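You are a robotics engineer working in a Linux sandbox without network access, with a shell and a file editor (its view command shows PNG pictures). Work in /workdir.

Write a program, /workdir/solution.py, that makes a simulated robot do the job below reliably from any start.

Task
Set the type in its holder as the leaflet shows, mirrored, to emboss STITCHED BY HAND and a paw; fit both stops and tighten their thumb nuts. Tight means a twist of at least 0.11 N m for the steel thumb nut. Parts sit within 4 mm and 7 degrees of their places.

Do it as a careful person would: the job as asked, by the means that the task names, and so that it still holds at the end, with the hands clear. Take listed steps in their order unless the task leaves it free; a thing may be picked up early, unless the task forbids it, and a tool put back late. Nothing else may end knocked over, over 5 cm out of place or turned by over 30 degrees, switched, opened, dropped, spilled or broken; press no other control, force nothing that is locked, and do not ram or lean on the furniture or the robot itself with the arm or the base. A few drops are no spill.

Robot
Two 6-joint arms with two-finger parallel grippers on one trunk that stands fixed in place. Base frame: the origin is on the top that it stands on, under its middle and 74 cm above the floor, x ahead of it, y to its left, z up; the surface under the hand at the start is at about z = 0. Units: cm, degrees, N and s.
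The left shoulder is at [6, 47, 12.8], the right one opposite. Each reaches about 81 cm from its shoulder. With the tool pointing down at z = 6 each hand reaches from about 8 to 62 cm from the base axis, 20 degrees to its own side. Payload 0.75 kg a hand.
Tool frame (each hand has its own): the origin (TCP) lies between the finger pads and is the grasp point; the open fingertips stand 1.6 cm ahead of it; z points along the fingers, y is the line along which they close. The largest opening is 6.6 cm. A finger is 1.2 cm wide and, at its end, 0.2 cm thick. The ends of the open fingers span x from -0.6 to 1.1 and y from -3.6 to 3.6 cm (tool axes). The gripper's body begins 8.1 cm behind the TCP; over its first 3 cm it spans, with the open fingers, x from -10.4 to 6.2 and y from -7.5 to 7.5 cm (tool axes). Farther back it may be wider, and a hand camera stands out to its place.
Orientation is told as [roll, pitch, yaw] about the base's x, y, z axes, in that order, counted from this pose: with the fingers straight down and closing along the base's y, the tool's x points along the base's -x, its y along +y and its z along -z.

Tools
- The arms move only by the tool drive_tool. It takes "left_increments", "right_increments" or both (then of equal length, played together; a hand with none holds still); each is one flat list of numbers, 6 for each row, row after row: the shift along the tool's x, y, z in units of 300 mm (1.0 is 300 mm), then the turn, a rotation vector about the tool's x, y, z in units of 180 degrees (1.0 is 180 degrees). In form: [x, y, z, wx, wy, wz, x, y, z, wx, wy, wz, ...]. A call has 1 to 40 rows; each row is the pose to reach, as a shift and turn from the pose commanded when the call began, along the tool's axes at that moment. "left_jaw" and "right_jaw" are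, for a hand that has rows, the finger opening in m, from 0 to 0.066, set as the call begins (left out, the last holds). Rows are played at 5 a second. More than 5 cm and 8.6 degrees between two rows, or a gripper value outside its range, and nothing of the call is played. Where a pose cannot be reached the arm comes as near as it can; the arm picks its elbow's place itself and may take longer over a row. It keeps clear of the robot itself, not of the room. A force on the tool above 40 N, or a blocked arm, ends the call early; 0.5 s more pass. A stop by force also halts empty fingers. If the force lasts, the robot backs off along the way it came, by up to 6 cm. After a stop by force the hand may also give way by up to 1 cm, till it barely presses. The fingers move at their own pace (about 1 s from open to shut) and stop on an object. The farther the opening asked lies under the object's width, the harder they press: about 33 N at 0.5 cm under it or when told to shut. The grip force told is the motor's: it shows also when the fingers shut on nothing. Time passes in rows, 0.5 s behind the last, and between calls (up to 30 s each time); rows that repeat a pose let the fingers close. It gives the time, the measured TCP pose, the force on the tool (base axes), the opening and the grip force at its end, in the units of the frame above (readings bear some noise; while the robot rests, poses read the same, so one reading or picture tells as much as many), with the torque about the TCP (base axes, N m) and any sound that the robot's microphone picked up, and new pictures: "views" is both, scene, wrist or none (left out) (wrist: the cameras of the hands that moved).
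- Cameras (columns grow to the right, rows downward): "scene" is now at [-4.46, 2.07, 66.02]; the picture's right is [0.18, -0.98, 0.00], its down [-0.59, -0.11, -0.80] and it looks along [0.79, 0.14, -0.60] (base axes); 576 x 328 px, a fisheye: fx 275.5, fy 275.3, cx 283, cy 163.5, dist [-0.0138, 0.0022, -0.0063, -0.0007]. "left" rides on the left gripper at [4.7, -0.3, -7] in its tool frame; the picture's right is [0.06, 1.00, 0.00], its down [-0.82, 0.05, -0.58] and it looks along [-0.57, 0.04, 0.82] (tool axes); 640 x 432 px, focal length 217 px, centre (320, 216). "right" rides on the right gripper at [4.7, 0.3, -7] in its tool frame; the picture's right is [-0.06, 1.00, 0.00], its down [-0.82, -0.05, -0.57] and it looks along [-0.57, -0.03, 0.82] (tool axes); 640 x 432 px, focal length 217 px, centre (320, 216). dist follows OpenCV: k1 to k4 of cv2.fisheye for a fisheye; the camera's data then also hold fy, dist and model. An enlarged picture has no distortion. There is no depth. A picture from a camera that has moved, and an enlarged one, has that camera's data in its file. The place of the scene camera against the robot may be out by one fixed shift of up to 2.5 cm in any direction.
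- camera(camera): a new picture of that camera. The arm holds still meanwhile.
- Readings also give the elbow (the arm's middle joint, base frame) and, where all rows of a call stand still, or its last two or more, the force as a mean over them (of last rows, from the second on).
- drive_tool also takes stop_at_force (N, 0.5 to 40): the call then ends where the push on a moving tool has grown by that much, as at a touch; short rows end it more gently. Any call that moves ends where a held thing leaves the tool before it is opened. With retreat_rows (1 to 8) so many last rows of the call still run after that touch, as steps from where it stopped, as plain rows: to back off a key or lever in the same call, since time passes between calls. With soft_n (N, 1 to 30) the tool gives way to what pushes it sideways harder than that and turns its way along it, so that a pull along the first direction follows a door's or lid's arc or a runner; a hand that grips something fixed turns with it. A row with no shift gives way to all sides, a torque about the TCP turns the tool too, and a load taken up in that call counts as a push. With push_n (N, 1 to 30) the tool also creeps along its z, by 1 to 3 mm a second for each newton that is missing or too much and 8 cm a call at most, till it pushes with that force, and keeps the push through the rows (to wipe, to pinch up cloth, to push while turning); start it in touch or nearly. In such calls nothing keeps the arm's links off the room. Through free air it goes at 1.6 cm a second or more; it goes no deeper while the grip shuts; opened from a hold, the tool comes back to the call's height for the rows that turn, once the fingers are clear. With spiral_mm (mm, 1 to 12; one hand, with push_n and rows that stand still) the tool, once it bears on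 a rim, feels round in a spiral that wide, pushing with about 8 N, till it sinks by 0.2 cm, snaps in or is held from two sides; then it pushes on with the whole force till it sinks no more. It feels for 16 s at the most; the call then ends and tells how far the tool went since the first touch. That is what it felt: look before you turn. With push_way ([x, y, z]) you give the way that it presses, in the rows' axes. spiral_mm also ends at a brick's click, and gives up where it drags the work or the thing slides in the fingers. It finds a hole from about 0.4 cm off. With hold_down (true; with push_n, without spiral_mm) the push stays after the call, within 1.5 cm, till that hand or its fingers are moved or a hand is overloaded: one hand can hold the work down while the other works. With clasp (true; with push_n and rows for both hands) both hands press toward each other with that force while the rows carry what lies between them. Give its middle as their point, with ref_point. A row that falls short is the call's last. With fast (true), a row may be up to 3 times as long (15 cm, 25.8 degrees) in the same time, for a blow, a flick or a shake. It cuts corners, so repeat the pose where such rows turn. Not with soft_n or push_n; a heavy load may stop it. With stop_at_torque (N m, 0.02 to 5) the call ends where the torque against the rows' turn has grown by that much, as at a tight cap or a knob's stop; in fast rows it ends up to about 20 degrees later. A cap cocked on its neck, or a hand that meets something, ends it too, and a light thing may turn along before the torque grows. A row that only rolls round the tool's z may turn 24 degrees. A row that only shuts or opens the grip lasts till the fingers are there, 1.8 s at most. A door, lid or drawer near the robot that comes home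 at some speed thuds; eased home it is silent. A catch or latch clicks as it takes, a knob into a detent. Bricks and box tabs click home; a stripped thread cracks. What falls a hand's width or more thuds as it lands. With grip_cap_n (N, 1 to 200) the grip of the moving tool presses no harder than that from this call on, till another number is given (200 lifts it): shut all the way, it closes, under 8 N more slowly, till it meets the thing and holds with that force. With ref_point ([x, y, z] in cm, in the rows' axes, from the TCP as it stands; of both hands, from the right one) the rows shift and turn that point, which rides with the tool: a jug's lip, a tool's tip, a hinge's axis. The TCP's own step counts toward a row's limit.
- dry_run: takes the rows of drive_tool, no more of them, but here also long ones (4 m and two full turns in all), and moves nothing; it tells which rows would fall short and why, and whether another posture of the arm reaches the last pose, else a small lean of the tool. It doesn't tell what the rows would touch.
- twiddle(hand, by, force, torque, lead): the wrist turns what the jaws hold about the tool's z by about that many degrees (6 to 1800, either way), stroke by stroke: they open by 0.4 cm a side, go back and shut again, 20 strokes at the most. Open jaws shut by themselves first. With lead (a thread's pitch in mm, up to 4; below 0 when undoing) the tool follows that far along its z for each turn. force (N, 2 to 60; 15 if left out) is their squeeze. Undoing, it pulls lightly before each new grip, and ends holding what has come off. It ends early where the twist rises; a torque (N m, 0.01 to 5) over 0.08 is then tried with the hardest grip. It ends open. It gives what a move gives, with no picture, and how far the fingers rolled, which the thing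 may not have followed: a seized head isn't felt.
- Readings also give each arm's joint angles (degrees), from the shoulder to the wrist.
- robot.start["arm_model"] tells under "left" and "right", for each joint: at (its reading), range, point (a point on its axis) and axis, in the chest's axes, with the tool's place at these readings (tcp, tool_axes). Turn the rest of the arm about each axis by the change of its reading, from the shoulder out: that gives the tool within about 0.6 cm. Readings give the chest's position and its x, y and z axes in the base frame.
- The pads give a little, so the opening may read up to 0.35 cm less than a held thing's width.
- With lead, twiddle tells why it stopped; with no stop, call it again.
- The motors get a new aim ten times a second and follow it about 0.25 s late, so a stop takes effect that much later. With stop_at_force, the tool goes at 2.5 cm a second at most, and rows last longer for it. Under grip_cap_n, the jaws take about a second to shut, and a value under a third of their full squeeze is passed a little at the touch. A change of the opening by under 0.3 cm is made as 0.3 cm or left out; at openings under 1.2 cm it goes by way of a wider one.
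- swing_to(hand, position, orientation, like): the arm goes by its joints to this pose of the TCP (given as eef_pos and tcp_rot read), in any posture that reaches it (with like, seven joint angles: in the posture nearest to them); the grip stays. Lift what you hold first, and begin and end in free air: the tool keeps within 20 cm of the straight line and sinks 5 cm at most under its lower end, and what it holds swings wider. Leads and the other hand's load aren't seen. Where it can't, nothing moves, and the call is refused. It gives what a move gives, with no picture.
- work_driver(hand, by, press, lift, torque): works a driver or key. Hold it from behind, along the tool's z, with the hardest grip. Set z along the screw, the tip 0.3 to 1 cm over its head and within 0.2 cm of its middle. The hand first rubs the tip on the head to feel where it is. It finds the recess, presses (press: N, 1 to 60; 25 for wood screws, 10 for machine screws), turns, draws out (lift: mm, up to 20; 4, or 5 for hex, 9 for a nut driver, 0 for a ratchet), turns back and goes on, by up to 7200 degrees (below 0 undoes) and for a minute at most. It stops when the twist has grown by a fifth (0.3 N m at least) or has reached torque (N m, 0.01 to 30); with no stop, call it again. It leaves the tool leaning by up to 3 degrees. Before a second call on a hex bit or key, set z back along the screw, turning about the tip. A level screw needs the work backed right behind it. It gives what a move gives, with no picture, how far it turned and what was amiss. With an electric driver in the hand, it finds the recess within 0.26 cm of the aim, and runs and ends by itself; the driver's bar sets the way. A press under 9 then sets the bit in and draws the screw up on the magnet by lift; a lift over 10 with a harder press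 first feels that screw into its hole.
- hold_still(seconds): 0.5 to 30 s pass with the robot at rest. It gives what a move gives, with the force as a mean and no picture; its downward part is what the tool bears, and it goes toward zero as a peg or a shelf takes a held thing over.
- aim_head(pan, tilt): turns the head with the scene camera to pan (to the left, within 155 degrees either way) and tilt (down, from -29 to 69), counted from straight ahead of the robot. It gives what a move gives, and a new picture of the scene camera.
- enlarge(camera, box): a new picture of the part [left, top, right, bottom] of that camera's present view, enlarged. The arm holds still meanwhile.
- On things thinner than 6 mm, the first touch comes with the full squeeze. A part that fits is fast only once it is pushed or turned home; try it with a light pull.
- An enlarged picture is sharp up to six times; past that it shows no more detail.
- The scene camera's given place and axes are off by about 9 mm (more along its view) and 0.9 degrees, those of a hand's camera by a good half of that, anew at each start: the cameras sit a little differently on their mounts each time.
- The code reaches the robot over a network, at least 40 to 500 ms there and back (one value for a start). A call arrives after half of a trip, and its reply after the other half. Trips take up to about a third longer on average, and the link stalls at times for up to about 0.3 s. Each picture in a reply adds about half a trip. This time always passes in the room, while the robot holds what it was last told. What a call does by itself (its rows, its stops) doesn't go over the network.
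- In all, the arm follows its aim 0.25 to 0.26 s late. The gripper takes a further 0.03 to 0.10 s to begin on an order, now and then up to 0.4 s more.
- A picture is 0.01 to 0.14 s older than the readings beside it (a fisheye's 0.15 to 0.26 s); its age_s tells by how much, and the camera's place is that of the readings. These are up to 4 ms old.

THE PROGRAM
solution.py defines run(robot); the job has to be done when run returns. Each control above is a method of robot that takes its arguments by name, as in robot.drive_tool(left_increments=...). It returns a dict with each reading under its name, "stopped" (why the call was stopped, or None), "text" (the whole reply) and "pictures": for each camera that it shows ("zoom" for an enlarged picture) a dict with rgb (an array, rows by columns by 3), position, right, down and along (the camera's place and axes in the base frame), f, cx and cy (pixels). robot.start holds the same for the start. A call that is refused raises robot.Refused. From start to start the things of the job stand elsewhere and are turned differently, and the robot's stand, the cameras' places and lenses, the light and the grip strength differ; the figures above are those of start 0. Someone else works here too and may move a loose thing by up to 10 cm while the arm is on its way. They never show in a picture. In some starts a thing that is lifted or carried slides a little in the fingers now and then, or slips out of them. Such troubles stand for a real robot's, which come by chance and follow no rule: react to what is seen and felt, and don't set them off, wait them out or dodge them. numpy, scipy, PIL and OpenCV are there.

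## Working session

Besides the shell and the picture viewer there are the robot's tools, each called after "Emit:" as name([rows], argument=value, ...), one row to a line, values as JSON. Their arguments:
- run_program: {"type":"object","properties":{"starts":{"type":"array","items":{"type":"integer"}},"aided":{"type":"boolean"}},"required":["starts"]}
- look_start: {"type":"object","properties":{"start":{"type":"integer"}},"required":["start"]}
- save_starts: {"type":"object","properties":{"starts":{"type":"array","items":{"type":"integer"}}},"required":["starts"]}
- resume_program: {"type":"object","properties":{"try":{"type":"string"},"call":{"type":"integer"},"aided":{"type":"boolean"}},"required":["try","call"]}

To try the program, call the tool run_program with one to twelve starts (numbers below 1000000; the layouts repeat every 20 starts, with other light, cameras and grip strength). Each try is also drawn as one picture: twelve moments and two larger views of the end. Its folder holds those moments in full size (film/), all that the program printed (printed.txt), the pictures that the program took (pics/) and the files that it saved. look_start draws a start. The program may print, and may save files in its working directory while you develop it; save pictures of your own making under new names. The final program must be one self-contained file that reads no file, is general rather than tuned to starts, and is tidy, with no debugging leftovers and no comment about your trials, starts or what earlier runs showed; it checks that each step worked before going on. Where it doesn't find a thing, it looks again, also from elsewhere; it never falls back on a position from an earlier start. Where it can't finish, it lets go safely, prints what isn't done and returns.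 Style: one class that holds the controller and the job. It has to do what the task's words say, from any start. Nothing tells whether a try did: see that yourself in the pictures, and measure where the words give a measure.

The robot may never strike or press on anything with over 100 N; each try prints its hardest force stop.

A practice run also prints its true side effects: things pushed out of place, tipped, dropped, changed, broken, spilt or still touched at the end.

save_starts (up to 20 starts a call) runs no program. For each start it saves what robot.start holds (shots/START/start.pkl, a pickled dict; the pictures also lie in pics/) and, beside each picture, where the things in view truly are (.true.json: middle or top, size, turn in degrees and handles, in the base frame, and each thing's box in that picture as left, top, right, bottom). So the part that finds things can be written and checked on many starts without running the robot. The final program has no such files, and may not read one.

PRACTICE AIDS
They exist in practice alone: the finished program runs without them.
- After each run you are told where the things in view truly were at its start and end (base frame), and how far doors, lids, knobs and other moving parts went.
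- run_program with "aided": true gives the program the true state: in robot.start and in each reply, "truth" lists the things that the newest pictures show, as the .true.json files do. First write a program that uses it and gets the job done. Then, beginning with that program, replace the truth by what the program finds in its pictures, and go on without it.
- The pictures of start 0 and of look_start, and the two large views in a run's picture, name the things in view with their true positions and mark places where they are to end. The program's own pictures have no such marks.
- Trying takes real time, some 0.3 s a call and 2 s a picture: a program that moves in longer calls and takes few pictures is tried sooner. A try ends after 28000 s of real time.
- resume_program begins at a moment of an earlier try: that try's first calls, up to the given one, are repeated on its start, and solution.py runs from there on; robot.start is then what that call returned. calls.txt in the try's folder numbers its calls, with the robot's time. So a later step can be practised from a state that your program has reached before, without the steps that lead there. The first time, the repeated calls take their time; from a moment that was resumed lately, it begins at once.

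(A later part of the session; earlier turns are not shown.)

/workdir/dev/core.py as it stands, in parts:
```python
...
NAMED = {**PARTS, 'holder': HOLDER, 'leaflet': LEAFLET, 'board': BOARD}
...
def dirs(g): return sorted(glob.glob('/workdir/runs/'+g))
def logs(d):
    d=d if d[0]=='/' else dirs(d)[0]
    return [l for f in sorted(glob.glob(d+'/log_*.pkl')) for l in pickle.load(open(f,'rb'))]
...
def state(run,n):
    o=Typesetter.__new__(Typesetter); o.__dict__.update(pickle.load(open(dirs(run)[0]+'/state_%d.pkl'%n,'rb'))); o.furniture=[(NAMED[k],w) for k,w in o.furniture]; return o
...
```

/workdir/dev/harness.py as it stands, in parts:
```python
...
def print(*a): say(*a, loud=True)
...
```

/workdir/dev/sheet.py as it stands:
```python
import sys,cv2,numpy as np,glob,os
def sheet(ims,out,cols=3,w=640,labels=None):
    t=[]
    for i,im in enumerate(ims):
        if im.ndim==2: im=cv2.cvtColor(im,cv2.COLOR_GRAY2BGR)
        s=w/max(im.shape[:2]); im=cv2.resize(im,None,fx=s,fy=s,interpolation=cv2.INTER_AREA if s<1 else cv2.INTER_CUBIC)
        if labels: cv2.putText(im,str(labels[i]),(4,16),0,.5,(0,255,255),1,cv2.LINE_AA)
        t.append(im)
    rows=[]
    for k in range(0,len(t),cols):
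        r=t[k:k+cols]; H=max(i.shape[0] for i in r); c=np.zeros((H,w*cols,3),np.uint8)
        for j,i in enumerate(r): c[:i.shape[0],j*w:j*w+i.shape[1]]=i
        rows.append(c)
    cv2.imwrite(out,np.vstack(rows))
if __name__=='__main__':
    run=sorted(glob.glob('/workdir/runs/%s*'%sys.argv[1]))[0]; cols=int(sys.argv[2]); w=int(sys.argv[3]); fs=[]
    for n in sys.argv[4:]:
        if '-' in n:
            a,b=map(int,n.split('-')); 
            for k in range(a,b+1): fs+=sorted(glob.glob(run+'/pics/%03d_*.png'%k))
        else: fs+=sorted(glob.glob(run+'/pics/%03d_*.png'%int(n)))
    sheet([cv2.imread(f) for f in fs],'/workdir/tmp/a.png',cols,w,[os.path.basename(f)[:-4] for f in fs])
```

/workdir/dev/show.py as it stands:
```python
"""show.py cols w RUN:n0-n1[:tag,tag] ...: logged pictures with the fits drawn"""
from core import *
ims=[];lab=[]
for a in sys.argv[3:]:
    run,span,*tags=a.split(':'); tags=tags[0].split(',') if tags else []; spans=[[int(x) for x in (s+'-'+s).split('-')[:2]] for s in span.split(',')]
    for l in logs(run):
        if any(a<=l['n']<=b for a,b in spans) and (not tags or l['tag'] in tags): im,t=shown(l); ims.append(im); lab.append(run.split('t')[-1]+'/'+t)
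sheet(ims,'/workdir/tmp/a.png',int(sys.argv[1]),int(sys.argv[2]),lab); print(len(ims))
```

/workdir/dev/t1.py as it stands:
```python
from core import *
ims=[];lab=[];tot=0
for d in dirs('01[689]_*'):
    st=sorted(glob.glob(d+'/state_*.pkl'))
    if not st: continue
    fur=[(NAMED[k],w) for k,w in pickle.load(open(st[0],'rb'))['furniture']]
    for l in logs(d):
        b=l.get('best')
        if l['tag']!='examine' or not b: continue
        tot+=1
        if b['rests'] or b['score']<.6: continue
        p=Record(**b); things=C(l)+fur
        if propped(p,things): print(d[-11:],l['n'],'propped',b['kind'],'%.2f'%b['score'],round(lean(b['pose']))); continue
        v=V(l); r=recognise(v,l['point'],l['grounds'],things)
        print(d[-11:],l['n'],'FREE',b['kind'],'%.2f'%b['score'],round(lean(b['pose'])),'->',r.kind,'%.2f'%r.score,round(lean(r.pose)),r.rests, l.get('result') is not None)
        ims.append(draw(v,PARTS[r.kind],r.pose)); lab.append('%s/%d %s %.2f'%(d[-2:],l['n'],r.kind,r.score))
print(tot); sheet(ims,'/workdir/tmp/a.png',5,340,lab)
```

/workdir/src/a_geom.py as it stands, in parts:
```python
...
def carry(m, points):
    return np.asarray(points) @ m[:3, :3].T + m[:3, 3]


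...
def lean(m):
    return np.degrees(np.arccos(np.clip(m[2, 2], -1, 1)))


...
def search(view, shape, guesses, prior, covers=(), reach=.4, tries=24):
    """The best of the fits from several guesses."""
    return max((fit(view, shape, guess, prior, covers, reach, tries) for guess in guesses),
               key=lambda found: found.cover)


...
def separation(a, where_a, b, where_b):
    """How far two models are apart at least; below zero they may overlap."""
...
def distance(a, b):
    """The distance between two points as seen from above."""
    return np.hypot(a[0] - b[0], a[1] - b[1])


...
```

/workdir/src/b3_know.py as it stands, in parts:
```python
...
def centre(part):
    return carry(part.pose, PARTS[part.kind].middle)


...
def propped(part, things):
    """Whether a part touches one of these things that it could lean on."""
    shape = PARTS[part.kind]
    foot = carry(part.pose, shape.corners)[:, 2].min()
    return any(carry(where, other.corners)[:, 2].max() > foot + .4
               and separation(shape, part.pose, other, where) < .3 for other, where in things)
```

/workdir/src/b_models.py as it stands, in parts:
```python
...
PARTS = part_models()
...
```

View /workdir/tmp/a.png

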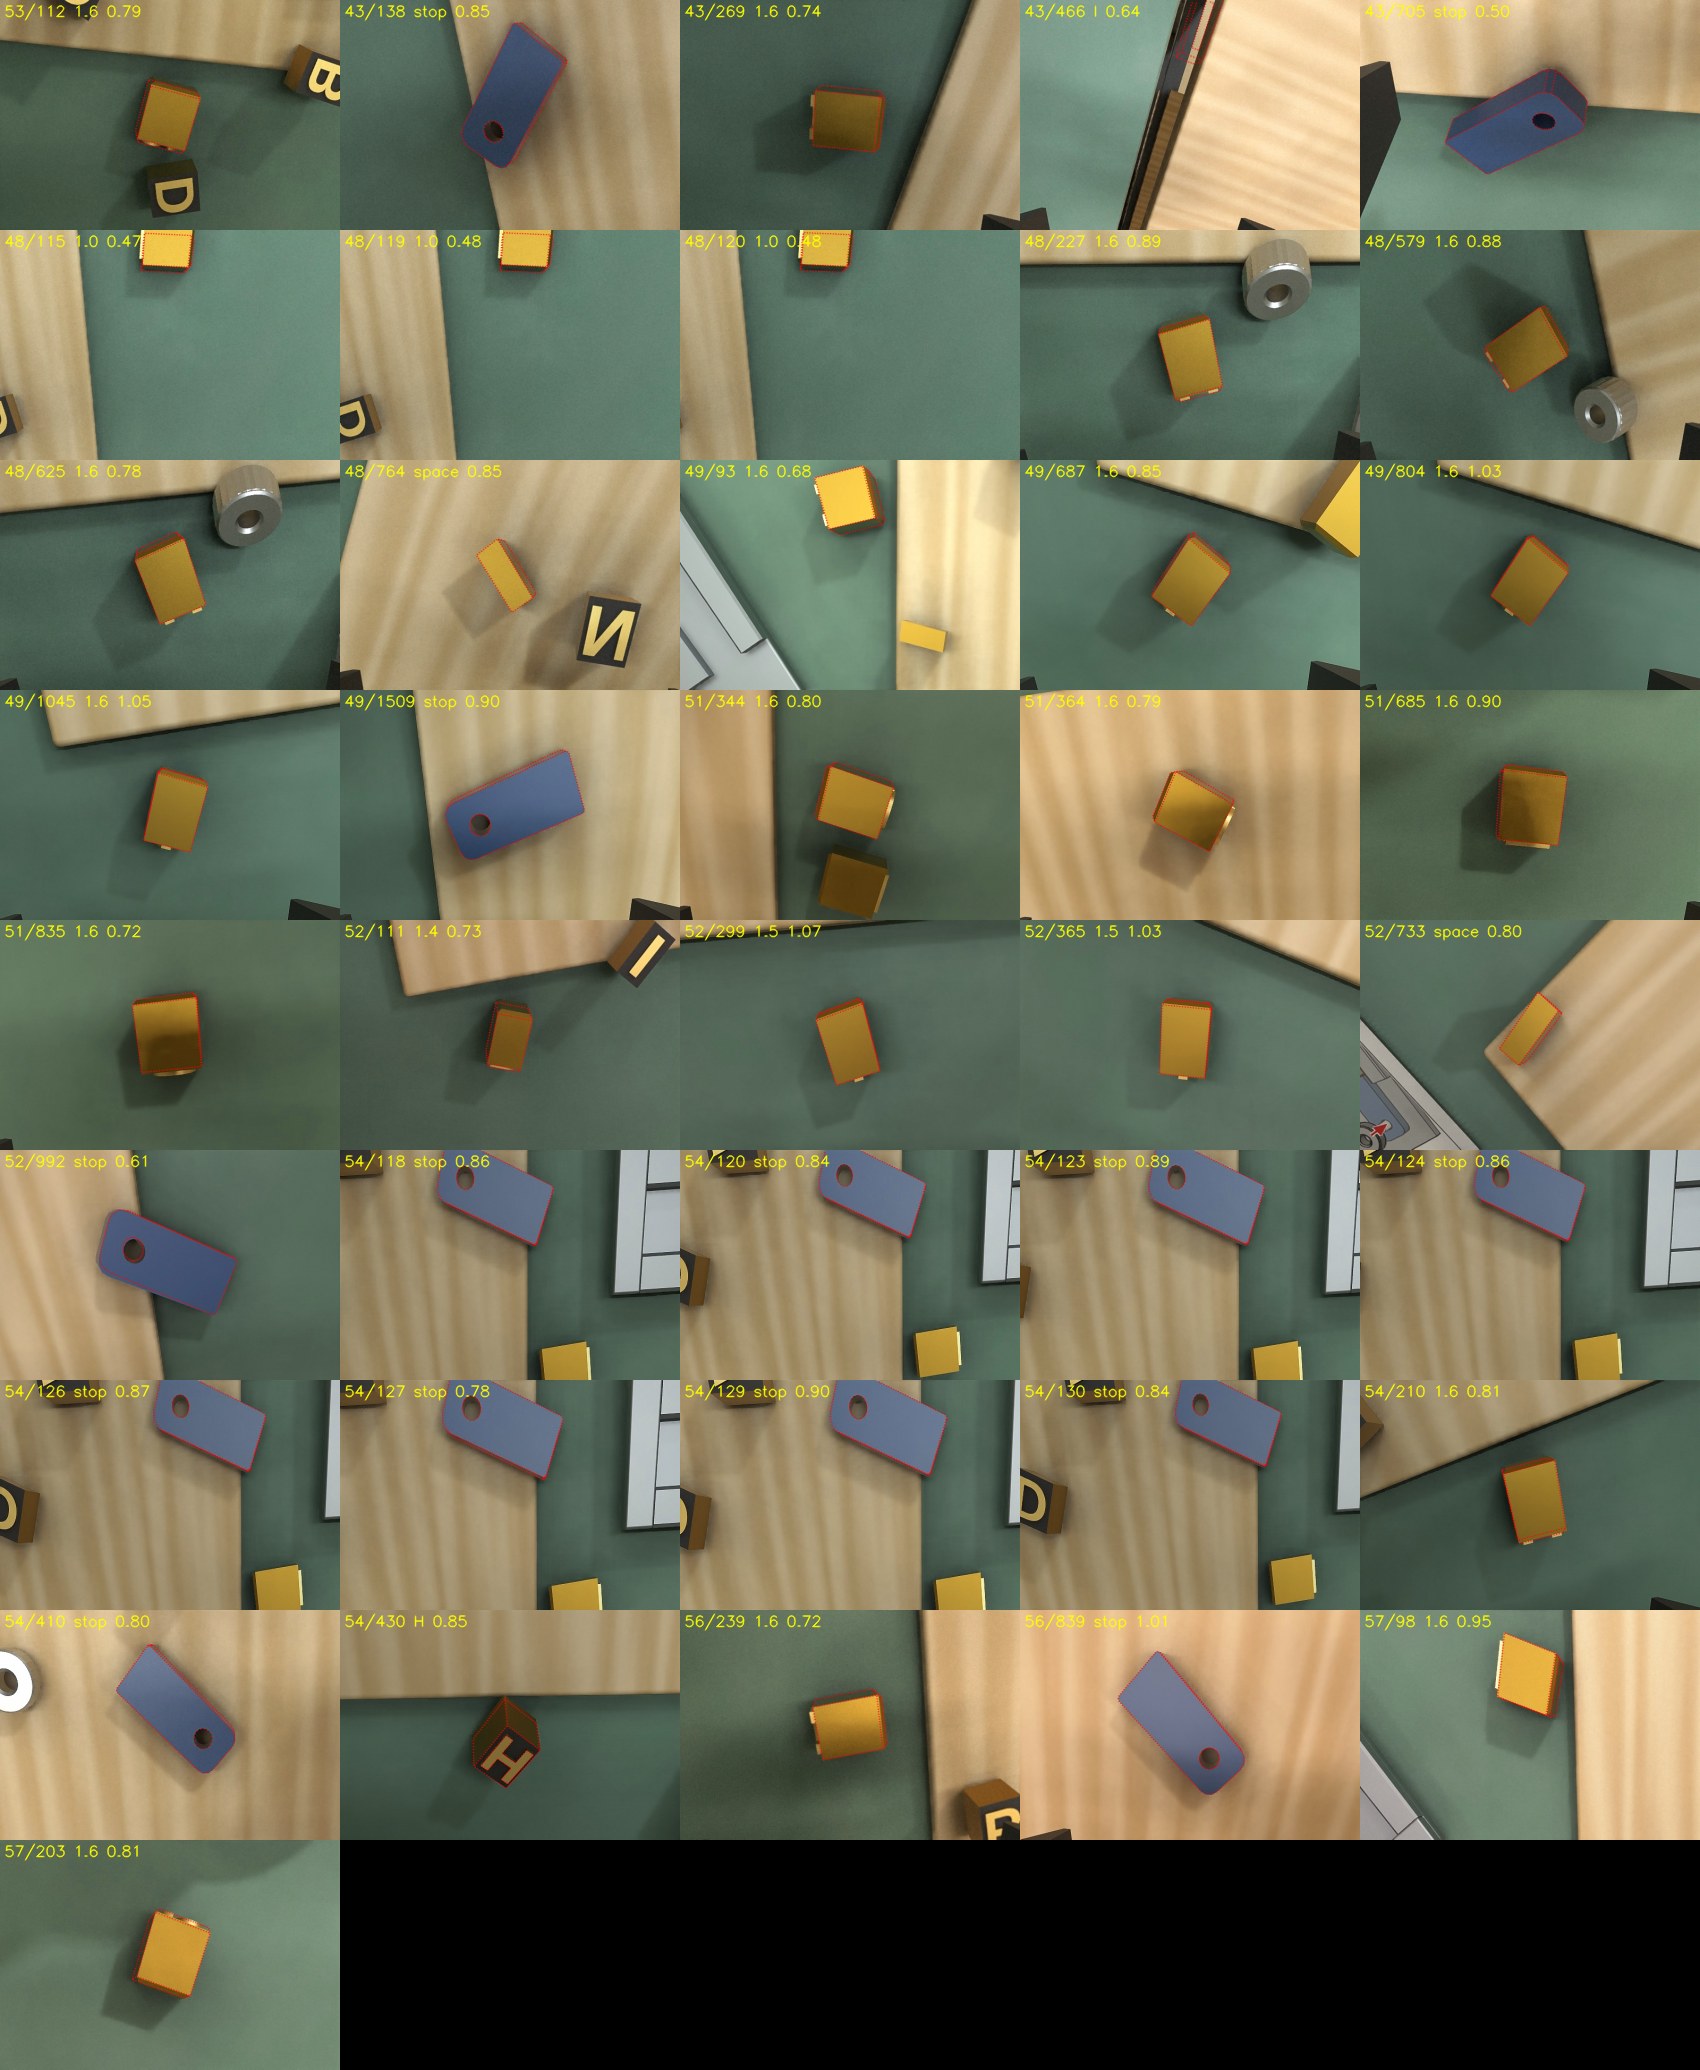

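```bash
cd /workdir && cat > dev/t2.py <<'EOF'
from core import *
for run,ns in (('43',(705,138,595,1247)),('54',(430,550,118,410,121)),('52',(992,733)),('48',(764,)),('51',(364,)),('49',(1509,))):
    d=dirs('019_start'+run)[0]; st=sorted(glob.glob(d+'/state_*.pkl'))
    fur=[(NAMED[k],w) for k,w in pickle.load(open(st[0],'rb'))['furniture']]
    for l in logs(d):
        if l['n'] in ns and l.get('best'):
            p=Record(**l['best']); c=carry(p.pose,PARTS[p.kind].corners)
            print(run,l['n'],p.kind,round(lean(p.pose)),'foot %.2f'%c[:,2].min(),l['grounds'],'sep',[round(separation(PARTS[p.kind],p.pose,*f),2) for f in fur[1:]],[ (t['name'],t.get('turn'),t.get('middle')) for t in l['truth'] or [] if distance(t.get('middle',t.get('top',(0,0))),centre(p))<1.5])
EOF
python dev/t2.py
```

```text
43 138 stop 6 foot 1.02 [0.8] sep [np.float64(49.11), np.float64(0.22)] []
43 595 stop 18 foot -0.10 [0.0, 0.8] sep [np.float64(-0.61), np.float64(42.11)] []
43 705 stop 19 foot 0.46 [0.0, 0.8] sep [np.float64(0.26), np.float64(42.34)] []
43 1247 stop 19 foot 0.31 [0.0, 0.8] sep [np.float64(0.29), np.float64(42.19)] []
54 118 stop 10 foot 1.04 [0.8] sep [np.float64(25.51), np.float64(0.24)] []
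54 121 H 21 foot 0.37 [0.0] sep [np.float64(36.82), np.float64(0.13)] []
54 410 stop 8 foot 1.02 [0.8] sep [np.float64(0.22), np.float64(38.24)] []
54 430 H 21 foot 0.42 [0.0] sep [np.float64(36.72), np.float64(0.12)] []
54 550 H 21 foot 0.38 [0.0] sep [np.float64(36.59), np.float64(0.06)] []
52 733 space 12 foot 0.81 [0.8] sep [np.float64(0.01), np.float64(27.71)] []
52 992 stop 14 foot 0.45 [0.0] sep [np.float64(0.11), np.float64(51.22)] []
48 764 space 9 foot 0.81 [0.8] sep [np.float64(0.01), np.float64(35.8)] []
51 364 1.5 80 foot 1.09 [0.8] sep [np.float64(0.29), np.float64(42.15)] []
49 1509 stop 2 foot 0.87 [0.8] sep [np.float64(48.6), np.float64(0.07)] []
```

```bash
cd /workdir && sed -i 's/max() > foot + .4$/max() > foot + .15/; s/other, where) < .3 for other, where in things/other, where) < .45 for other, where in things/' src/b3_know.py && python dev/t1.py | grep -v "FREE 1\.[456]" | awk '{print $1,$2,$3,$4,$5,$6,$7,$8,$9,$10}' | grep -v "propped \(nut\|stop\)" | head -50; cat dev/tr.sh; grep -h Setback runs/019_*/trace.txt | sed 's/.*Setback: //' | cut -c1-70 | sort | uniq -c | sort -rn
```

```text
019_start43 138 FREE stop 0.95 6 -> stop 0.85 0
019_start43 312 propped 1.4 0.69 103    
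019_start43 351 propped 1.5 0.70 74    
019_start43 354 propped 1.4 0.64 67    
019_start43 360 propped 1.5 0.74 73    
019_start43 466 FREE I 0.73 10 -> I 0.64 0
019_start48 115 FREE space 0.65 4 -> 1.0 0.47 91
019_start48 119 FREE space 0.61 4 -> 1.0 0.48 91
019_start48 120 FREE space 0.60 3 -> 1.0 0.48 91
019_start48 764 FREE space 0.97 9 -> space 0.85 0
019_start49 965 propped paw 1.02 20    
019_start49 967 propped paw 1.09 20    
019_start49 969 propped paw 1.07 20    
019_start49 1509 FREE stop 0.98 2 -> stop 0.90 1
019_start52 733 FREE space 0.99 12 -> space 0.80 1
019_start54 113 propped H 0.78 20    
019_start54 118 FREE stop 0.94 10 -> stop 0.86 3
019_start54 120 FREE stop 0.95 11 -> stop 0.84 3
019_start54 121 propped H 0.92 21    
019_start54 123 FREE stop 0.95 11 -> stop 0.89 3
019_start54 124 FREE stop 0.94 11 -> stop 0.86 3
019_start54 126 FREE stop 0.95 11 -> stop 0.87 3
019_start54 127 FREE stop 0.94 11 -> stop 0.78 0
019_start54 129 FREE stop 0.95 10 -> stop 0.90 3
019_start54 130 FREE stop 0.95 11 -> stop 0.84 3
019_start54 410 FREE stop 1.00 8 -> stop 0.80 0
019_start54 430 propped H 1.08 21    
019_start54 550 propped H 1.09 21    
019_start56 839 FREE stop 1.02 2 -> stop 1.01 4
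019_start57 119 propped A 0.73 13    
1027         
#!/bin/bash
# tr.sh RUNGLOB [lines before] [max setbacks]
for d in /workdir/runs/$1; do echo "--- $(basename $d)"; grep -E -m ${3:-20} -B${2:-0} 'Setback|Traceback|Error' $d/trace.txt | cut -c1-170; done
      5 the nut does not get tight
      4 the 1.6 is not where it was
      3 stopped in row 3 (right hand): the held thing left the tool; the comma
      3 stopped in row 3 (left hand): the held thing left the tool; the comman
      2 the A is not in sight
      2 the 1.6 is not to be seen in the fingers
      2 stopped in row 1 (right hand): the held thing left the tool; the comma
      1 the stop does not go into its place
      1 the holder is not where it was
      1 the fingers did not close on the stop
      1 the fingers did not close on the space
      1 the fingers did not close on the nut
      1 the fingers did not close on the 1.5
      1 the T is not where it was
      1 the T is not to be seen in the fingers
      1 the T is not in sight
      1 the S is not where it was
      1 the 1.5 is not where it was
      1 stopped in row 9 (left hand): the held thing left the tool; the comman
      1 stopped in row 6 (right hand): the held thing left the tool; the comma
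      1 stopped in row 4 (left hand): the held thing left the tool; the comman
```

```bash
cd /workdir && sed -n '/^15[0-9][0-9] /,/^168[0-9] /p' runs/019_start49/trace.txt | grep -v "fitted [A-Z]" | cut -c1-150 | head -90
```

```text
1506  1496  fitted paw [ 0.04  0.03  0.1  -0.38  0.22  0.24] c0.68
1506  1496 review wrong []
1506  1496 == advance stop
1509  1502   examine [ 33.15 -39.29   1.57] stop 0.98 lean 2 rests 0 [ 33.27 -39.19   1.44]
1510  1502  inspect stop -> stop 0.98 lean 2 [ 33.27 -39.19   1.44]
1510  1502  plan right tilt 1 room 0.35 open 3.1 goal [15.43 -6.    0.  ] lean 0 cpu 0.3
1523  1523 == advance stop
1525  1525   examine [16.68 -5.98  0.69] stop 1.07 lean 2 rests 1 [16.75 -6.02  0.75]
1526  1525  inspect stop -> stop 1.07 lean 2 [16.75 -6.02  0.75]
1526  1525  plan left tilt 3 room 0.36 open 3.1 goal None cpu 0.2
1538  1543   gauge stop [-0.27 -0.24  4.68]
1541  1545   gauge stop [ 0.16 -0.13  3.32]
1544  1546   gauge stop [0.02 0.17 2.37]
1547  1547   gauge stop [-0.08  0.1   2.44]
1550  1548   gauge stop [0.13 0.1  2.6 ]
1552  1551   touch: miss [ 0.13 -0.21  0.81] F [-1.7, 0.9, 8.0]
1554  1551   gauge stop [0.01 0.28 2.15]
1557  1552   gauge stop [0.08 0.05 5.01]
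1560  1554   gauge stop [-0.07 -0.02  3.56]
1563  1555   gauge stop [0.06 0.04 2.43]
1566  1556   gauge stop [-0.26 -0.11  2.66]
1569  1557   gauge stop [-0.08  0.15  2.67]
1571  1560   touch: miss [ 0.   -0.26  0.75] F [12.1, -13.8, -0.1]
1573  1560   gauge stop [0.12 0.2  2.16]
1576  1561   gauge stop [-0.22 -0.04  4.81]
1579  1563   gauge stop [0.18 0.06 3.85]
1581  1564   load [-0.04  0.    0.13  0.48  3.44  0.07] c0.76 gap 1.86
1582  1564   gauge stop [-0.13 -0.22  2.17]
1585  1566   gauge stop [-0.11 -0.2   2.45]
1588  1567   gauge stop [-0.13 -0.11  2.38]
1591  1569   load [-0.14 -0.    0.43 -0.28 14.25 -0.1 ] c0.67 gap 1.86
1592  1569   gauge stop [ 0.09 -0.05  2.07]
1595  1572   gauge stop [-0.2   0.07  4.7 ]
1598  1573   gauge stop [-0.1   0.26  4.18]
1601  1574   gauge stop [-0.12  0.22  2.54]
1604  1575   gauge stop [-0.04 -0.06  2.5 ]
1607  1576   gauge stop [-0.1   0.03  2.16]
1608  1578   touch: miss [-0.01  0.04 -0.6 ] F [-16.1, 17.1, -1.8]
1610  1578   gauge stop [-0.1   0.05  0.7 ]
1611  1580   touch: miss [-0.   -0.    0.43] F [17.9, -12.9, -0.6]
1613  1580   gauge stop [-0.1   0.08  0.44]
1616  1581   gauge stop [0.06 0.11 4.41]
1619  1583   gauge stop [-0.02  0.46  4.35]
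1622  1584   gauge stop [-0.18  0.36  3.04]
1625  1586   gauge stop [-0.12  0.26  2.4 ]
1628  1587   gauge stop [-0.19  0.35  2.76]
1632  1589   gauge stop [-0.13  0.09  1.27]
1633  1591   touch: miss [0.12 0.01 0.84] F [16.6, -10.3, 4.1]
1635  1591   gauge stop [-0.14  0.09  0.87]
1638  1592   gauge stop [0.15 0.25 4.94]
1641  1594   gauge stop [0.03 0.47 4.4 ]
1644  1596   gauge stop [-0.21  0.43  2.96]
1647  1597   gauge stop [0.02 0.14 2.15]
1650  1598   gauge stop [-0.11  0.42  2.73]
1652  1601   touch: miss [ 0.17 -0.19  0.75] F [18.3, -16.8, 1.8]
1654  1601   gauge stop [-0.12  0.53  2.14]
1654  1601 Setback: the stop does not go into its place
1658  1612   touch: miss [-0.05 -0.01  0.47] F [-0.5, 3.2, 9.6]
1663  1616   spot [35.97  1.31] -149 [-0.21  0.19 -0.05  0.1   0.47  0.02]
1667  1623   examine [16.61 -6.25  1.4 ] stop 1.00 lean 0 rests 1 [16.56 -6.22  0.86]
1667  1623  look_round [16.94 -5.85  0.48] leads 15
```

```bash
cd /workdir && sed -n '/^1667 /,/^18[0-9][0-9] /p' runs/019_start49/trace.txt | grep -v "fitted [A-Zp]" | cut -c1-150 | head -50; cat > dev/t2.py <<'EOF'
import re,glob,numpy as np
for f in sorted(glob.glob('/workdir/runs/019*/trace.txt')):
    out=[];n=0;kind=None
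    for line in open(f):
        if '== advance' in line or 'real' in line:
            if n: out.append('%s%d'%({'stop':'s','nut':'n'}.get(kind,''),n))
            n=0
        m=re.search(r'gauge (\w+)',line)
        if m: n+=1; kind=m.group(1)
    print(f[-12:-10],' '.join(out))
EOF
python dev/t2.py
```

```text
1667  1623   examine [16.61 -6.25  1.4 ] stop 1.00 lean 0 rests 1 [16.56 -6.22  0.86]
1667  1623  look_round [16.94 -5.85  0.48] leads 15
1695  1640  fitted space [-0.    0.04  0.05 -0.13  0.02 -0.1 ] c0.96
1707  1648 review wrong []
1707  1648 == advance stop
1710  1655   examine [16.56 -6.22  0.86] stop 1.06 lean 2 rests 1 [16.59 -6.13  0.76]
1711  1655  inspect stop -> stop 1.06 lean 2 [16.59 -6.13  0.76]
1711  1655  plan left tilt 3 room 0.36 open 3.1 goal None cpu 0.2
1720  1668   load [ 0.22 -0.   -0.05 -0.01  0.26 -0.06] c0.80 gap 1.86
1723  1673   gauge stop [-0.24 -0.15  4.7 ]
1726  1674   gauge stop [ 0.18 -0.03  3.33]
1729  1676   gauge stop [-0.1   0.08  2.65]
1732  1677   gauge stop [-0.07  0.09  2.65]
1735  1678   gauge stop [-0.05 -0.05  2.26]
1738  1680   gauge stop [0.01 0.03 1.08]
1741  1681   gauge stop [0.01 0.04 0.24]
1745  1684  fitted stop [-0.03  0.04  0.25  0.16  0.07  0.16] c0.83
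1745  1684 == advance stop
1747  1690   examine [40.97 37.35  1.13] stop 0.91 lean 32 rests 0 [41.04 37.21  1.14]
1748  1690  inspect stop -> stop 0.91 lean 32 [41.04 37.21  1.14]
1748  1690  plan left tilt 32 room 0.23 open 2.7 goal None cpu 0.2
1759  1716   gauge stop [ 0.23 -0.02  4.5 ]
1762  1717   gauge stop [-0.13 -0.09  3.64]
1765  1719   gauge stop [0.16 0.03 2.28]
1768  1720   gauge stop [-0.13  0.03  2.4 ]
1771  1721   gauge stop [ 0.   -0.09  2.11]
1775  1724   gauge stop [-0.02  0.07  1.31]
1778  1725   gauge stop [0.03 0.06 0.23]
1782  1728  fitted stop [-0.    0.05  0.24 -0.12 -0.1  -0.18] c0.82
1782  1728 == advance nut
1784  1734   examine [34.57 34.27  1.34] nut 1.03 lean 0 rests 1 [34.56 34.25  1.43]
1785  1734  inspect nut -> nut 1.03 lean 0 [34.56 34.25  1.43]
1785  1734  plan left tilt 1 room 0.36 open 3.2 goal None cpu 0.3
1797  1764   gauge nut [ 0.01 -0.04  3.54]
1800  1765   gauge nut [ 0.1  -0.01  2.54]
41 5 7 5 5 7 5 6 7 14 5 5 11 7 6 7 7 s5 s5 n6 n6
43 7 5 5 5 6 5 5 5 11 6 5 6 5 5 5 5 s7 s5 n4 n10
44 5 5 5 7 5 5 5 6 5 5 5 5 7 5 6 5 s7 s7 n6 n6
48 6 5 5 7 5 5 5 5 5 7 5 5 5 5 7 5 s5 s6 n6 n5
49 7 5 7 6 7 6 11 11 7 6 7 7 8 11 7 7 s38 s7 s7 n4 n6
50 7 7 5 5 5 7 5 6 5 11 6 6 6 5 6 5 s7 s5 n5 n4
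51 5 5 6 6 10 6 5 5 10 6 5 5 6 5 5 7 s5 s6 n4 n5
52 8 5 5 5 5 6 5 7 8 5 5 8 6 5 7 5 s7 s6 n6 n6
54 6 7 7 5 5 5 7 7 7 6 6 5 6 5 5 5 s5 s7 n6 n9
56 7 6 6 5 5 5 5 6 5 5 5 6 6 6 5 5 s7 s7 n6 n6
57 6 5 7 7 7 6 7 7 6 7 5 5 5 5 5 5 s7 s5 n4 n4
58 8 5 6 5 5 6 5 12 5 6 6 6 6 6 6 7 s7 s5 n5 n9
```

```bash
cd /workdir && cat > dev/t2.py <<'EOF'
from core import *
for d in dirs('019_*'):
    ns=sorted(int(f.split('_')[-1][:-4]) for f in glob.glob(d+'/state_*.pkl'))
    for n in ([1506,1523,1707,1745] if d.endswith('49') else ns[len(ns)*2//3:][:1]):
        o=state(d.split('/')[-1],n); print(d[-2:],n,' | '.join('%s %s'%(a.slack,a.bias) for a in o.arms))
EOF
python dev/t2.py; sed -n 1616,1623p runs/019_start49/calls.txt | cut -c1-300
```

```text
41 1385 [0.91 0.98 1.23 0.91 0.96 0.94] [-0.03 -0.11  0.08  0.   -0.11  0.01] | [1.2  1.06 1.26 1.01 0.95 1.21] [ 0.01 -0.04  0.18 -0.06 -0.13 -0.09]
43 905 [1.29 1.06 1.03 0.83 0.91 1.29] [-0.21  0.17  0.22  0.03 -0.09 -0.29] | [0.93 0.96 0.94 0.74 0.84 1.02] [ 0.03  0.14 -0.02 -0.04 -0.1  -0.13]
44 697 [1.01 0.86 1.08 0.81 0.97 1.09] [ 0.1   0.05  0.12 -0.2  -0.12  0.03] | [1.06 1.02 0.86 0.61 0.79 1.21] [ 0.1   0.16  0.33 -0.   -0.11 -0.16]
48 822 [0.96 0.9  1.09 0.75 1.08 0.98] [-0.01 -0.04  0.44  0.   -0.32  0.1 ] | [1.18 1.03 0.8  1.09 0.88 1.13] [-0.08 -0.16  0.2  -0.01 -0.14 -0.21]
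49 1506 [1.5  0.88 0.93 0.61 0.91 1.5 ] [-0.16  0.94 -0.44 -0.04  0.08  0.53] | [1.13 1.03 1.   0.87 0.65 1.26] [ 0.2   0.18 -0.04  0.07 -0.04  0.3 ]
49 1523 [1.5  0.87 0.93 0.61 0.93 1.5 ] [ 0.14  0.88 -0.4  -0.03 -0.01  0.74] | [1.13 1.03 1.06 0.84 0.76 1.28] [ 0.16  0.22 -0.2  -0.02  0.16  0.14]
49 1707 [1.45 1.05 1.07 0.76 1.06 1.24] [ 0.02 -0.03  0.39  0.06 -0.16 -0.11] | [1.17 1.02 1.03 0.81 0.82 1.34] [ 0.09 -0.    0.19  0.02 -0.08  0.2 ]
49 1745 [1.41 0.99 1.21 0.73 1.08 1.22] [-0.07  0.1  -0.21 -0.12  0.33 -0.06] | [1.24 1.01 1.04 0.85 0.85 1.34] [ 0.35 -0.08  0.24 -0.12 -0.2   0.37]
50 737 [1.17 0.81 0.88 0.99 0.91 0.97] [ 0.04 -0.35  0.49 -0.15 -0.31  0.01] | [1.05 0.89 0.85 0.84 0.88 0.94] [ 0.06  0.2  -0.17 -0.08  0.12  0.04]
51 800 [0.94 1.02 0.94 0.88 0.9  1.3 ] [ 0.07  0.06 -0.02 -0.12  0.1   0.12] | [0.99 0.92 1.03 0.78 0.84 0.92] [ 0.15  0.03  0.04 -0.1   0.17  0.21]
52 819 [0.96 0.92 1.26 0.93 0.84 0.93] [ 0.18 -0.28  0.32 -0.23 -0.07  0.1 ] | [0.9  1.   0.95 0.82 0.6  1.03] [-0.01  0.2  -0.12 -0.13  0.16 -0.02]
54 767 [1.16 1.16 1.14 0.72 0.69 1.17] [-0.18  0.04 -0.03  0.11  0.01 -0.18] | [1.41 1.21 0.88 0.69 0.7  0.83] [-0.03  1.13  0.01  0.13 -0.25 -0.19]
56 685 [0.8  1.02 0.86 0.93 0.89 0.89] [ 0.    0.12  0.16 -0.14 -0.04 -0.01] | [1.25 1.   0.95 0.9  0.93 1.13] [ 0.43  0.08  0.04 -0.23  0.07  0.5 ]
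57 886 [1.12 0.83 1.15 1.07 0.98 1.27] [-0.29  0.62 -0.36  0.3   0.16 -0.09] | [0.98 0.92 1.2  0.8  0.89 1.23] [-0.11 -0.05  0.21  0.01 -0.12  0.1 ]
58 726 [1.15 0.95 1.16 0.93 1.12 1.  ] [ 0.22  0.05 -0.04 -0.08  0.12  0.34] | [1.17 0.97 1.11 0.85 0.89 1.02] [-0.01 -0.07  0.2  -0.   -0.04 -0.11]
1616 1581.8 s camera
1617 1583.0 s drive_tool
1618 1583.1 s enlarge
1619 1583.2 s camera
1620 1584.5 s drive_tool
1621 1584.5 s enlarge
1622 1584.7 s camera
1623 1585.7 s drive_tool
```

```bash
cd /workdir && for r in 41 43 48 50 51 52 54 56 57 58; do echo "--- $r"; grep -B3 -E "Setback: the (fingers|1\.|T |S |holder)" runs/019_start$r/trace.txt | grep -v "^--" | cut -c1-130; done 2>/dev/null | head -90
```

```text
--- 41
 630   798   examine [47.69 35.68  0.37] space 1.00 lean 89 rests 1 [47.96 35.7   0.44]
 632   798  inspect space -> space 1.00 lean 90 [47.99 35.82  0.52]
 632   798  plan left tilt 0 room -0.03 open 2.5 goal [30.59 34.34  1.2 ] lean 90 cpu 4.6
 637   814 Setback: the fingers did not close on the space
1290  1574   touch: miss [0.08 0.04 0.91] F [-0.3, -0.8, -6.5]
1294  1578   spot [36.1   7.78] -175 [-1.06  1.1   0.03 -0.26  0.07 -0.5 ]
1296  1582  look_round [ 48.81 -30.48   5.67] leads 6
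1299  1588 Setback: the holder is not where it was
1440  1704   examine [ 48.13 -29.67   1.  ] nut 0.97 lean 90 rests 1 [ 48.13 -29.54   1.13]
1441  1704  inspect nut -> nut 0.97 lean 90 [ 48.13 -29.54   1.13]
1441  1704  plan right tilt 43 room 0.35 open 3.2 goal [ 40.  -30.    0.8] lean 0 cpu 0.3
1447  1719 Setback: the fingers did not close on the nut
--- 43
 291   309   examine [33.46  5.59  0.85] 1.6 1.11 lean 89 rests 1 [33.38  5.71  0.9 ]
 294   313  inspect 1.5 -> T 1.07 lean 90 [33.26  5.59  0.78]
 294   313  plan right tilt 43 room 0.23 open 2.8 goal [18.  2.  0.] lean 0 cpu 0.5
 302   327 Setback: the T is not to be seen in the fingers
 629   559   examine [21.12  6.33  1.4 ] None
 630   559   examine [19.76  6.34  1.4 ] None
 631   559   examine [22.46  6.34  1.4 ] None
 631   559 Setback: the T is not in sight
--- 48
 227   265   examine [ 48.77 -29.42   1.13] 1.6 0.99 lean 75 rests 0 [ 49.24 -29.38   1.45]
 230   267  inspect 1.6 -> 1.6 0.99 lean 75 [ 49.24 -29.38   1.45]
 230   267  plan right tilt 14 room 0.36 open 3.3 goal [ 26.   -26.77   1.8 ] lean 90 cpu 0.5
 237   278 Setback: the 1.6 is not to be seen in the fingers
 579   734   examine [ 48.89 -29.49   1.17] 1.6 0.97 lean 76 rests 0 [ 49.04 -29.35   1.4 ]
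 582   739  inspect 1.6 -> 1.6 0.97 lean 76 [ 49.04 -29.35   1.4 ]
 582   739  plan right tilt 14 room 0.36 open 3.3 goal [ 40.   -10.77   1.  ] lean 90 cpu 0.4
 589   749 Setback: the 1.6 is not to be seen in the fingers
--- 50
 137   196   examine [48.85 21.94  1.1 ] 1.6 1.03 lean 89 rests 1 [48.95 21.81  1.12]
 140   199  inspect 1.6 -> 1.6 1.03 lean 90 [48.95 21.81  1.12]
 140   199  plan left tilt 15 room 0.36 open 3.3 goal [14.   22.77  1.  ] lean 90 cpu 0.6
 142   205 Setback: the 1.6 is not where it was
--- 51
--- 52
 180   199   examine [18.02  5.99  1.13] T 1.13 lean 0 rests 1 [18.05  5.99  1.13]
 181   199  inspect T -> T 1.13 lean 0 [18.05  5.99  1.13]
 181   199  plan right tilt 0 room 0.36 open 3.2 goal None cpu 0.2
 184   206 Setback: the T is not where it was
 299   354   examine [49.34 29.75  1.12] 1.5 1.01 lean 77 rests 0 [49.62 29.74  1.4 ]
 306   376  inspect 1.5 -> 1.5 1.01 lean 167 [49.62 29.74  1.4 ]
 306   376  plan left tilt 30 room 0.36 open 2.7 goal [13.23 22.    1.  ] lean 90 cpu 0.3
 308   380 Setback: the 1.5 is not where it was
 329   406   examine [47.23 18.21  0.86] 1.5 0.84 lean 88 rests 1 [47.29 18.2   0.99]
 337   425  inspect 1.5 -> 1.5 0.84 lean 88 [47.29 18.2   0.99]
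 337   425  plan left tilt 0 room 0.36 open 3.2 goal [16.66 11.62  0.75] lean 90 cpu 0.9
 344   445 Setback: the fingers did not close on the 1.5
--- 54
--- 56
--- 57
 151   186   examine [14.05 -6.07  1.24] S 1.07 lean 0 rests 1 [14.1  -6.15  1.26]
 152   186  inspect S -> S 1.07 lean 0 [14.1  -6.15  1.26]
 152   186  plan left tilt 0 room 0.36 open 3.2 goal None cpu 0.3
 155   195 Setback: the S is not where it was
--- 58
 909  1007   examine [46.97 24.24  1.38] stop 0.88 lean 23 rests 0 [47.16 23.92  1.2 ]
 910  1007  inspect stop -> stop 0.88 lean 23 [47.16 23.92  1.2 ]
 910  1007  plan left tilt 9 room 0.34 open 5.6 goal [13.5   5.71  0.  ] lean 0 cpu 0.4
 916  1016 Setback: the fingers did not close on the stop
```

```bash
cd /workdir && python dev/show.py 5 340 019_start41:630-646:examine,refit,see_load,inspect,look_round 019_start43:291-312:examine,refit,see_load,find_face,look_round 019_start52:329-345:examine,refit,find_face 019_start58:909-916:examine,refit 019_start50:137-142:examine,refit; sed -n '/^ 30[0-9] /,/^ 64[0-9] /p' runs/019_start43/trace.txt | grep -v "fitted\|gauge" | cut -c1-120 | awk 'NR<22 || /advance T/ || /inspect/' | head -60
```

```text
21
 302   327 Setback: the T is not to be seen in the fingers
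 303   329 STOP drive_tool stopped in row 1 (right hand): the held thing left the tool; the commanded pose is now the
 304   330   touch: miss [0.03 0.2  1.27] F [-0.4, 0.6, -4.8]
 308   334   spot [36.42 -7.77] 105 [ 0.16  0.14  0.03  0.39 -0.2  -0.18]
 312   340   examine [44.97  5.72  1.4 ] 1.4 0.69 lean 103 rests 0 [44.89  6.11  0.96]
 312   340  look_round [33.32  4.95  6.05] leads 14
 320   347 review wrong []
 320   347 == advance T
 322   351   examine [ 38.21 -48.78   1.13] None
 324   351  inspect 1.6 -> None
 326   354  look_round [ 38.26 -48.78   1.15] leads 14
 326   354 == advance T
 329   357   examine [29.04 34.41  1.19] 1.4 0.93 lean 89 rests 1 [28.95 34.55  1.21]
 332   364  inspect 1.4 -> E 1.02 lean 90 [28.98 34.52  1.22]
 332   364  plan left tilt 43 room 0.36 open 2.6 goal [14. 22.  0.] lean 0 cpu 0.3
 345   389 == advance T
 347   393   examine [44.89  6.11  0.96] None
 350   393   examine [44.74  5.97  1.4 ] None
 351   393   examine [43.76  5.69  1.4 ] 1.5 0.70 lean 74 rests 0 [44.57  6.2   1.15]
 351   393  inspect 1.4 -> None
 354   397   examine [44.81  5.89  1.4 ] 1.4 0.64 lean 66 rests 0 [44.62  6.04  0.92]
 355   397 == advance T
 364   408  inspect I -> I 0.70 lean 68 [44.46  6.22  1.94]
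 378   442 == advance T
 382   446  inspect 1.5 -> None
 385   449 == advance T
 390   453  inspect [47.49 21.56  1.4 ] -> None
 390   453 == advance T
 395   455  inspect [47.47 21.54  1.4 ] -> None
 395   455 == advance T
 398   458  inspect [33.13  5.74  1.4 ] -> None
 398   458 == advance T
 407   462  inspect [37.86 52.06  1.4 ] -> None
 407   462 == advance T
 416   465  inspect [50.43 52.69  1.4 ] -> None
 416   465 == advance T
 428   470  inspect [48.07 52.65  1.4 ] -> None
 428   470 == advance T
 438   476  inspect [45.91 52.62  1.4 ] -> None
 438   476 == advance T
 449   479  inspect [43.83 52.6   1.4 ] -> None
 449   479 == advance T
 459   483  inspect [40.27 53.1   1.4 ] -> None
 459   483 == advance T
 469   487  inspect [25.48 52.05  1.4 ] -> None
 469   487 == advance T
 479   490  inspect [39.52 52.79  1.4 ] -> None
 479   490 == advance T
 489   494  inspect [35.78 52.6   1.4 ] -> None
 489   494 == advance T
 498   497  inspect [33.54 52.6   1.4 ] -> None
 498   497 == advance T
 509   501  inspect [31.49 52.6   1.4 ] -> None
 509   501 == advance T
 519   504  inspect [27.91 53.09  1.4 ] -> None
 519   504 == advance T
```

View /workdir/tmp/a.png

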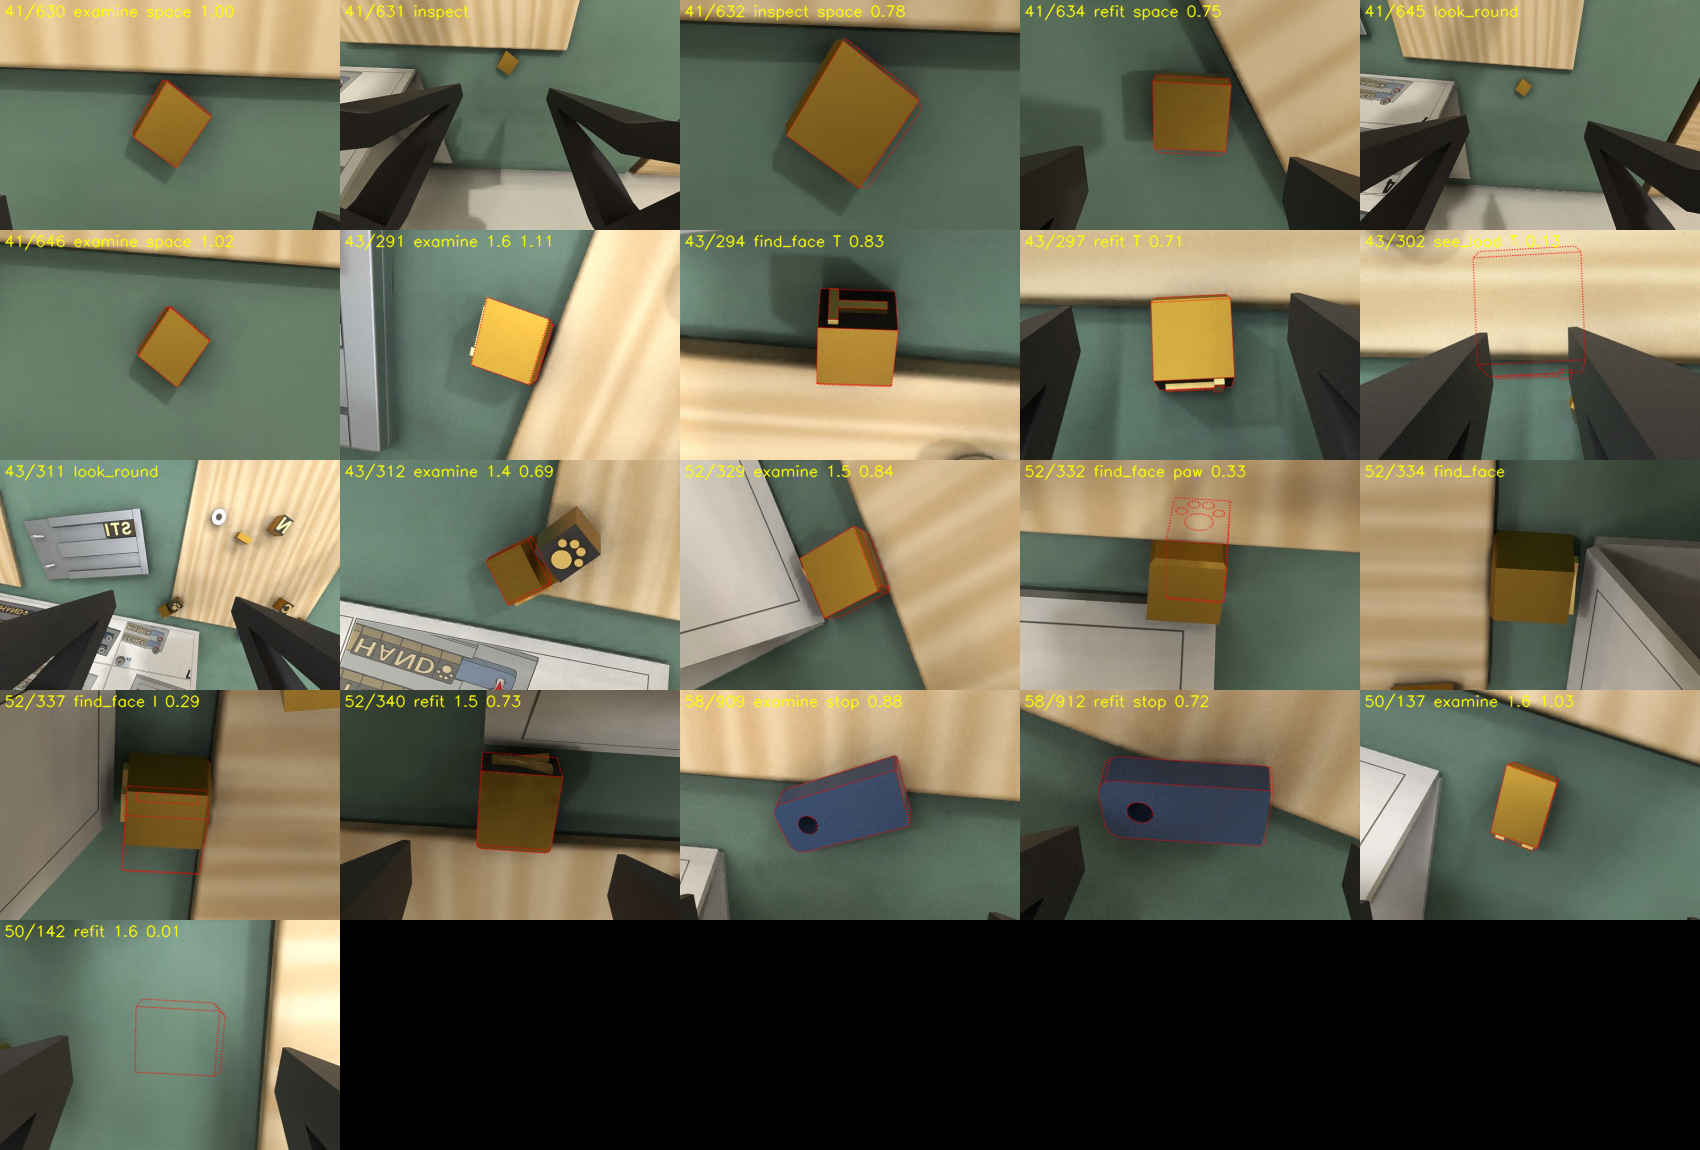

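```bash
cd /workdir && awk '($1>=355 && $1<=385) || ($1>=575 && $1<=720)' runs/019_start43/trace.txt | grep -v "fitted\|gauge\|5[0-9]\.[0-9]* *1.4 *\] None" | cut -c1-120 | head -70; python dev/show.py 5 340 019_start43:357-384,625-631,655-690:examine,refit,see_load,find_face
```

```text
 355   397   examine [47.47 21.54  1.4 ] None
 355   397  look_round [44.83  6.1   1.07] leads 15
 355   397 == advance T
 357   400   examine [44.57  6.2   1.15] None
 360   400   examine [44.77  5.88  1.4 ] 1.5 0.74 lean 73 rests 0 [44.6   6.17  1.26]
 364   408  inspect I -> I 0.70 lean 68 [44.46  6.22  1.94]
 364   408  plan left tilt 35 room 0.36 open 3.2 goal [18.  2.  0.] lean 0 cpu 0.3
 371   422   load [-0.13  0.   -0.19 -0.25  3.45  0.07] c0.67 gap 2.23
 378   442 == advance T
 380   446   examine [44.6   6.17  1.26] None
 382   446  inspect 1.5 -> None
 385   449   examine [47.49 21.56  1.4 ] None
 385   449  look_round [44.4   6.25  1.24] leads 16
 385   449 == advance T
 582   524   examine [38.98 32.13  1.4 ] None
 595   532   examine [46.32 23.8   1.4 ] stop 0.61 lean 17 rests 0 [46.73 23.17  0.9 ]
 596   532   examine [39.46 25.31  1.4 ] C 1.17 lean 1 rests 1 [39.53 25.57  2.02]
 599   535   examine [31.17 14.88  1.4 ] space 1.20 lean 0 rests 1 [31.09 15.25  1.77]
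 605   543   examine [ 14.  -21.4   1.4] H 1.16 lean 0 rests 1 [ 14.06 -22.14   1.31]
 606   543   examine [ 21.42 -13.85   1.4 ] H 1.18 lean 0 rests 1 [ 21.97 -14.18   1.22]
 607   543   examine [ 25.23 -25.7    1.4 ] None
 610   546   examine [ 27.28 -43.72   1.4 ] None
 611   546   examine [ 25.41 -25.21   1.4 ] D 1.18 lean 0 rests 1 [ 25.99 -25.44   2.  ]
 612   546   examine [ 28.22 -45.17   1.4 ] None
 613   546   examine [ 27.42 -42.56   1.4 ] None
 616   549   examine [ 28.81 -44.85   1.4 ] stop 1.01 lean 1 rests 1 [ 28.29 -44.44   1.62]
 617   549   examine [ 37.66 -34.69   1.4 ] B 1.10 lean 0 rests 1 [ 37.55 -34.42   1.95]
 618   549   examine [ 34.25 -36.43   1.4 ] A 1.19 lean 0 rests 1 [ 33.95 -36.02   1.97]
 619   549   examine [ 31.46 -32.07   1.4 ] D 1.15 lean 0 rests 1 [ 31.13 -31.45   2.  ]
 624   555   examine [ 42.19 -28.33   1.4 ] nut 1.09 lean 1 rests 1 [ 42.18 -28.36   1.45]
 629   559   examine [21.12  6.33  1.4 ] None
 630   559   examine [19.76  6.34  1.4 ] None
 631   559   examine [22.46  6.34  1.4 ] None
 631   559 Setback: the T is not in sight
 637   564   spot [36.48 -7.92] 105 [ 0.05  0.13  0.05  0.22 -0.33 -0.28]
 640   566   examine [21.    6.15  1.4 ] None
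 640   566  look_round [25.9  -6.21 21.35] leads 31
 647   568 review wrong []
 647   568 == advance T
 650   575   examine [18.28  2.33  1.13] 1.5 1.08 lean 88 rests 1 [18.26  2.3   1.08]
 654   585  inspect 1.5 -> T 1.06 lean 90 [18.17  2.19  1.01]
 654   585  plan right tilt 43 room 0.36 open 2.7 goal [18.  2.  0.] lean 0 cpu 0.3
 669   621 == advance T
 672   627   examine [18.    2.03  1.12] T 1.12 lean 0 rests 1 [18.    2.    1.06]
 673   627  inspect T -> T 1.12 lean 0 [18.    2.    1.06]
 673   627  plan right tilt 0 room 0.36 open 3.2 goal None cpu 0.2
 700   653 == advance C
 703   660   examine [39.53 25.57  2.02] C 1.19 lean 0 rests 1 [39.53 25.58  2.05]
 705   660   examine [46.13 23.74  1.4 ] stop 0.73 lean 18 rests 0 [46.39 23.37  1.58]
 705   660  inspect C -> C 1.19 lean 0 [39.53 25.58  2.05]
 705   660  plan left tilt 0 room 0.36 open 2.8 goal [16.  6.  0.] lean 0 cpu 0.3
 718   677 == advance C
 720   678   examine [16.02  6.04  1.06] C 1.13 lean 0 rests 1 [16.1   6.04  1.08]
22
```

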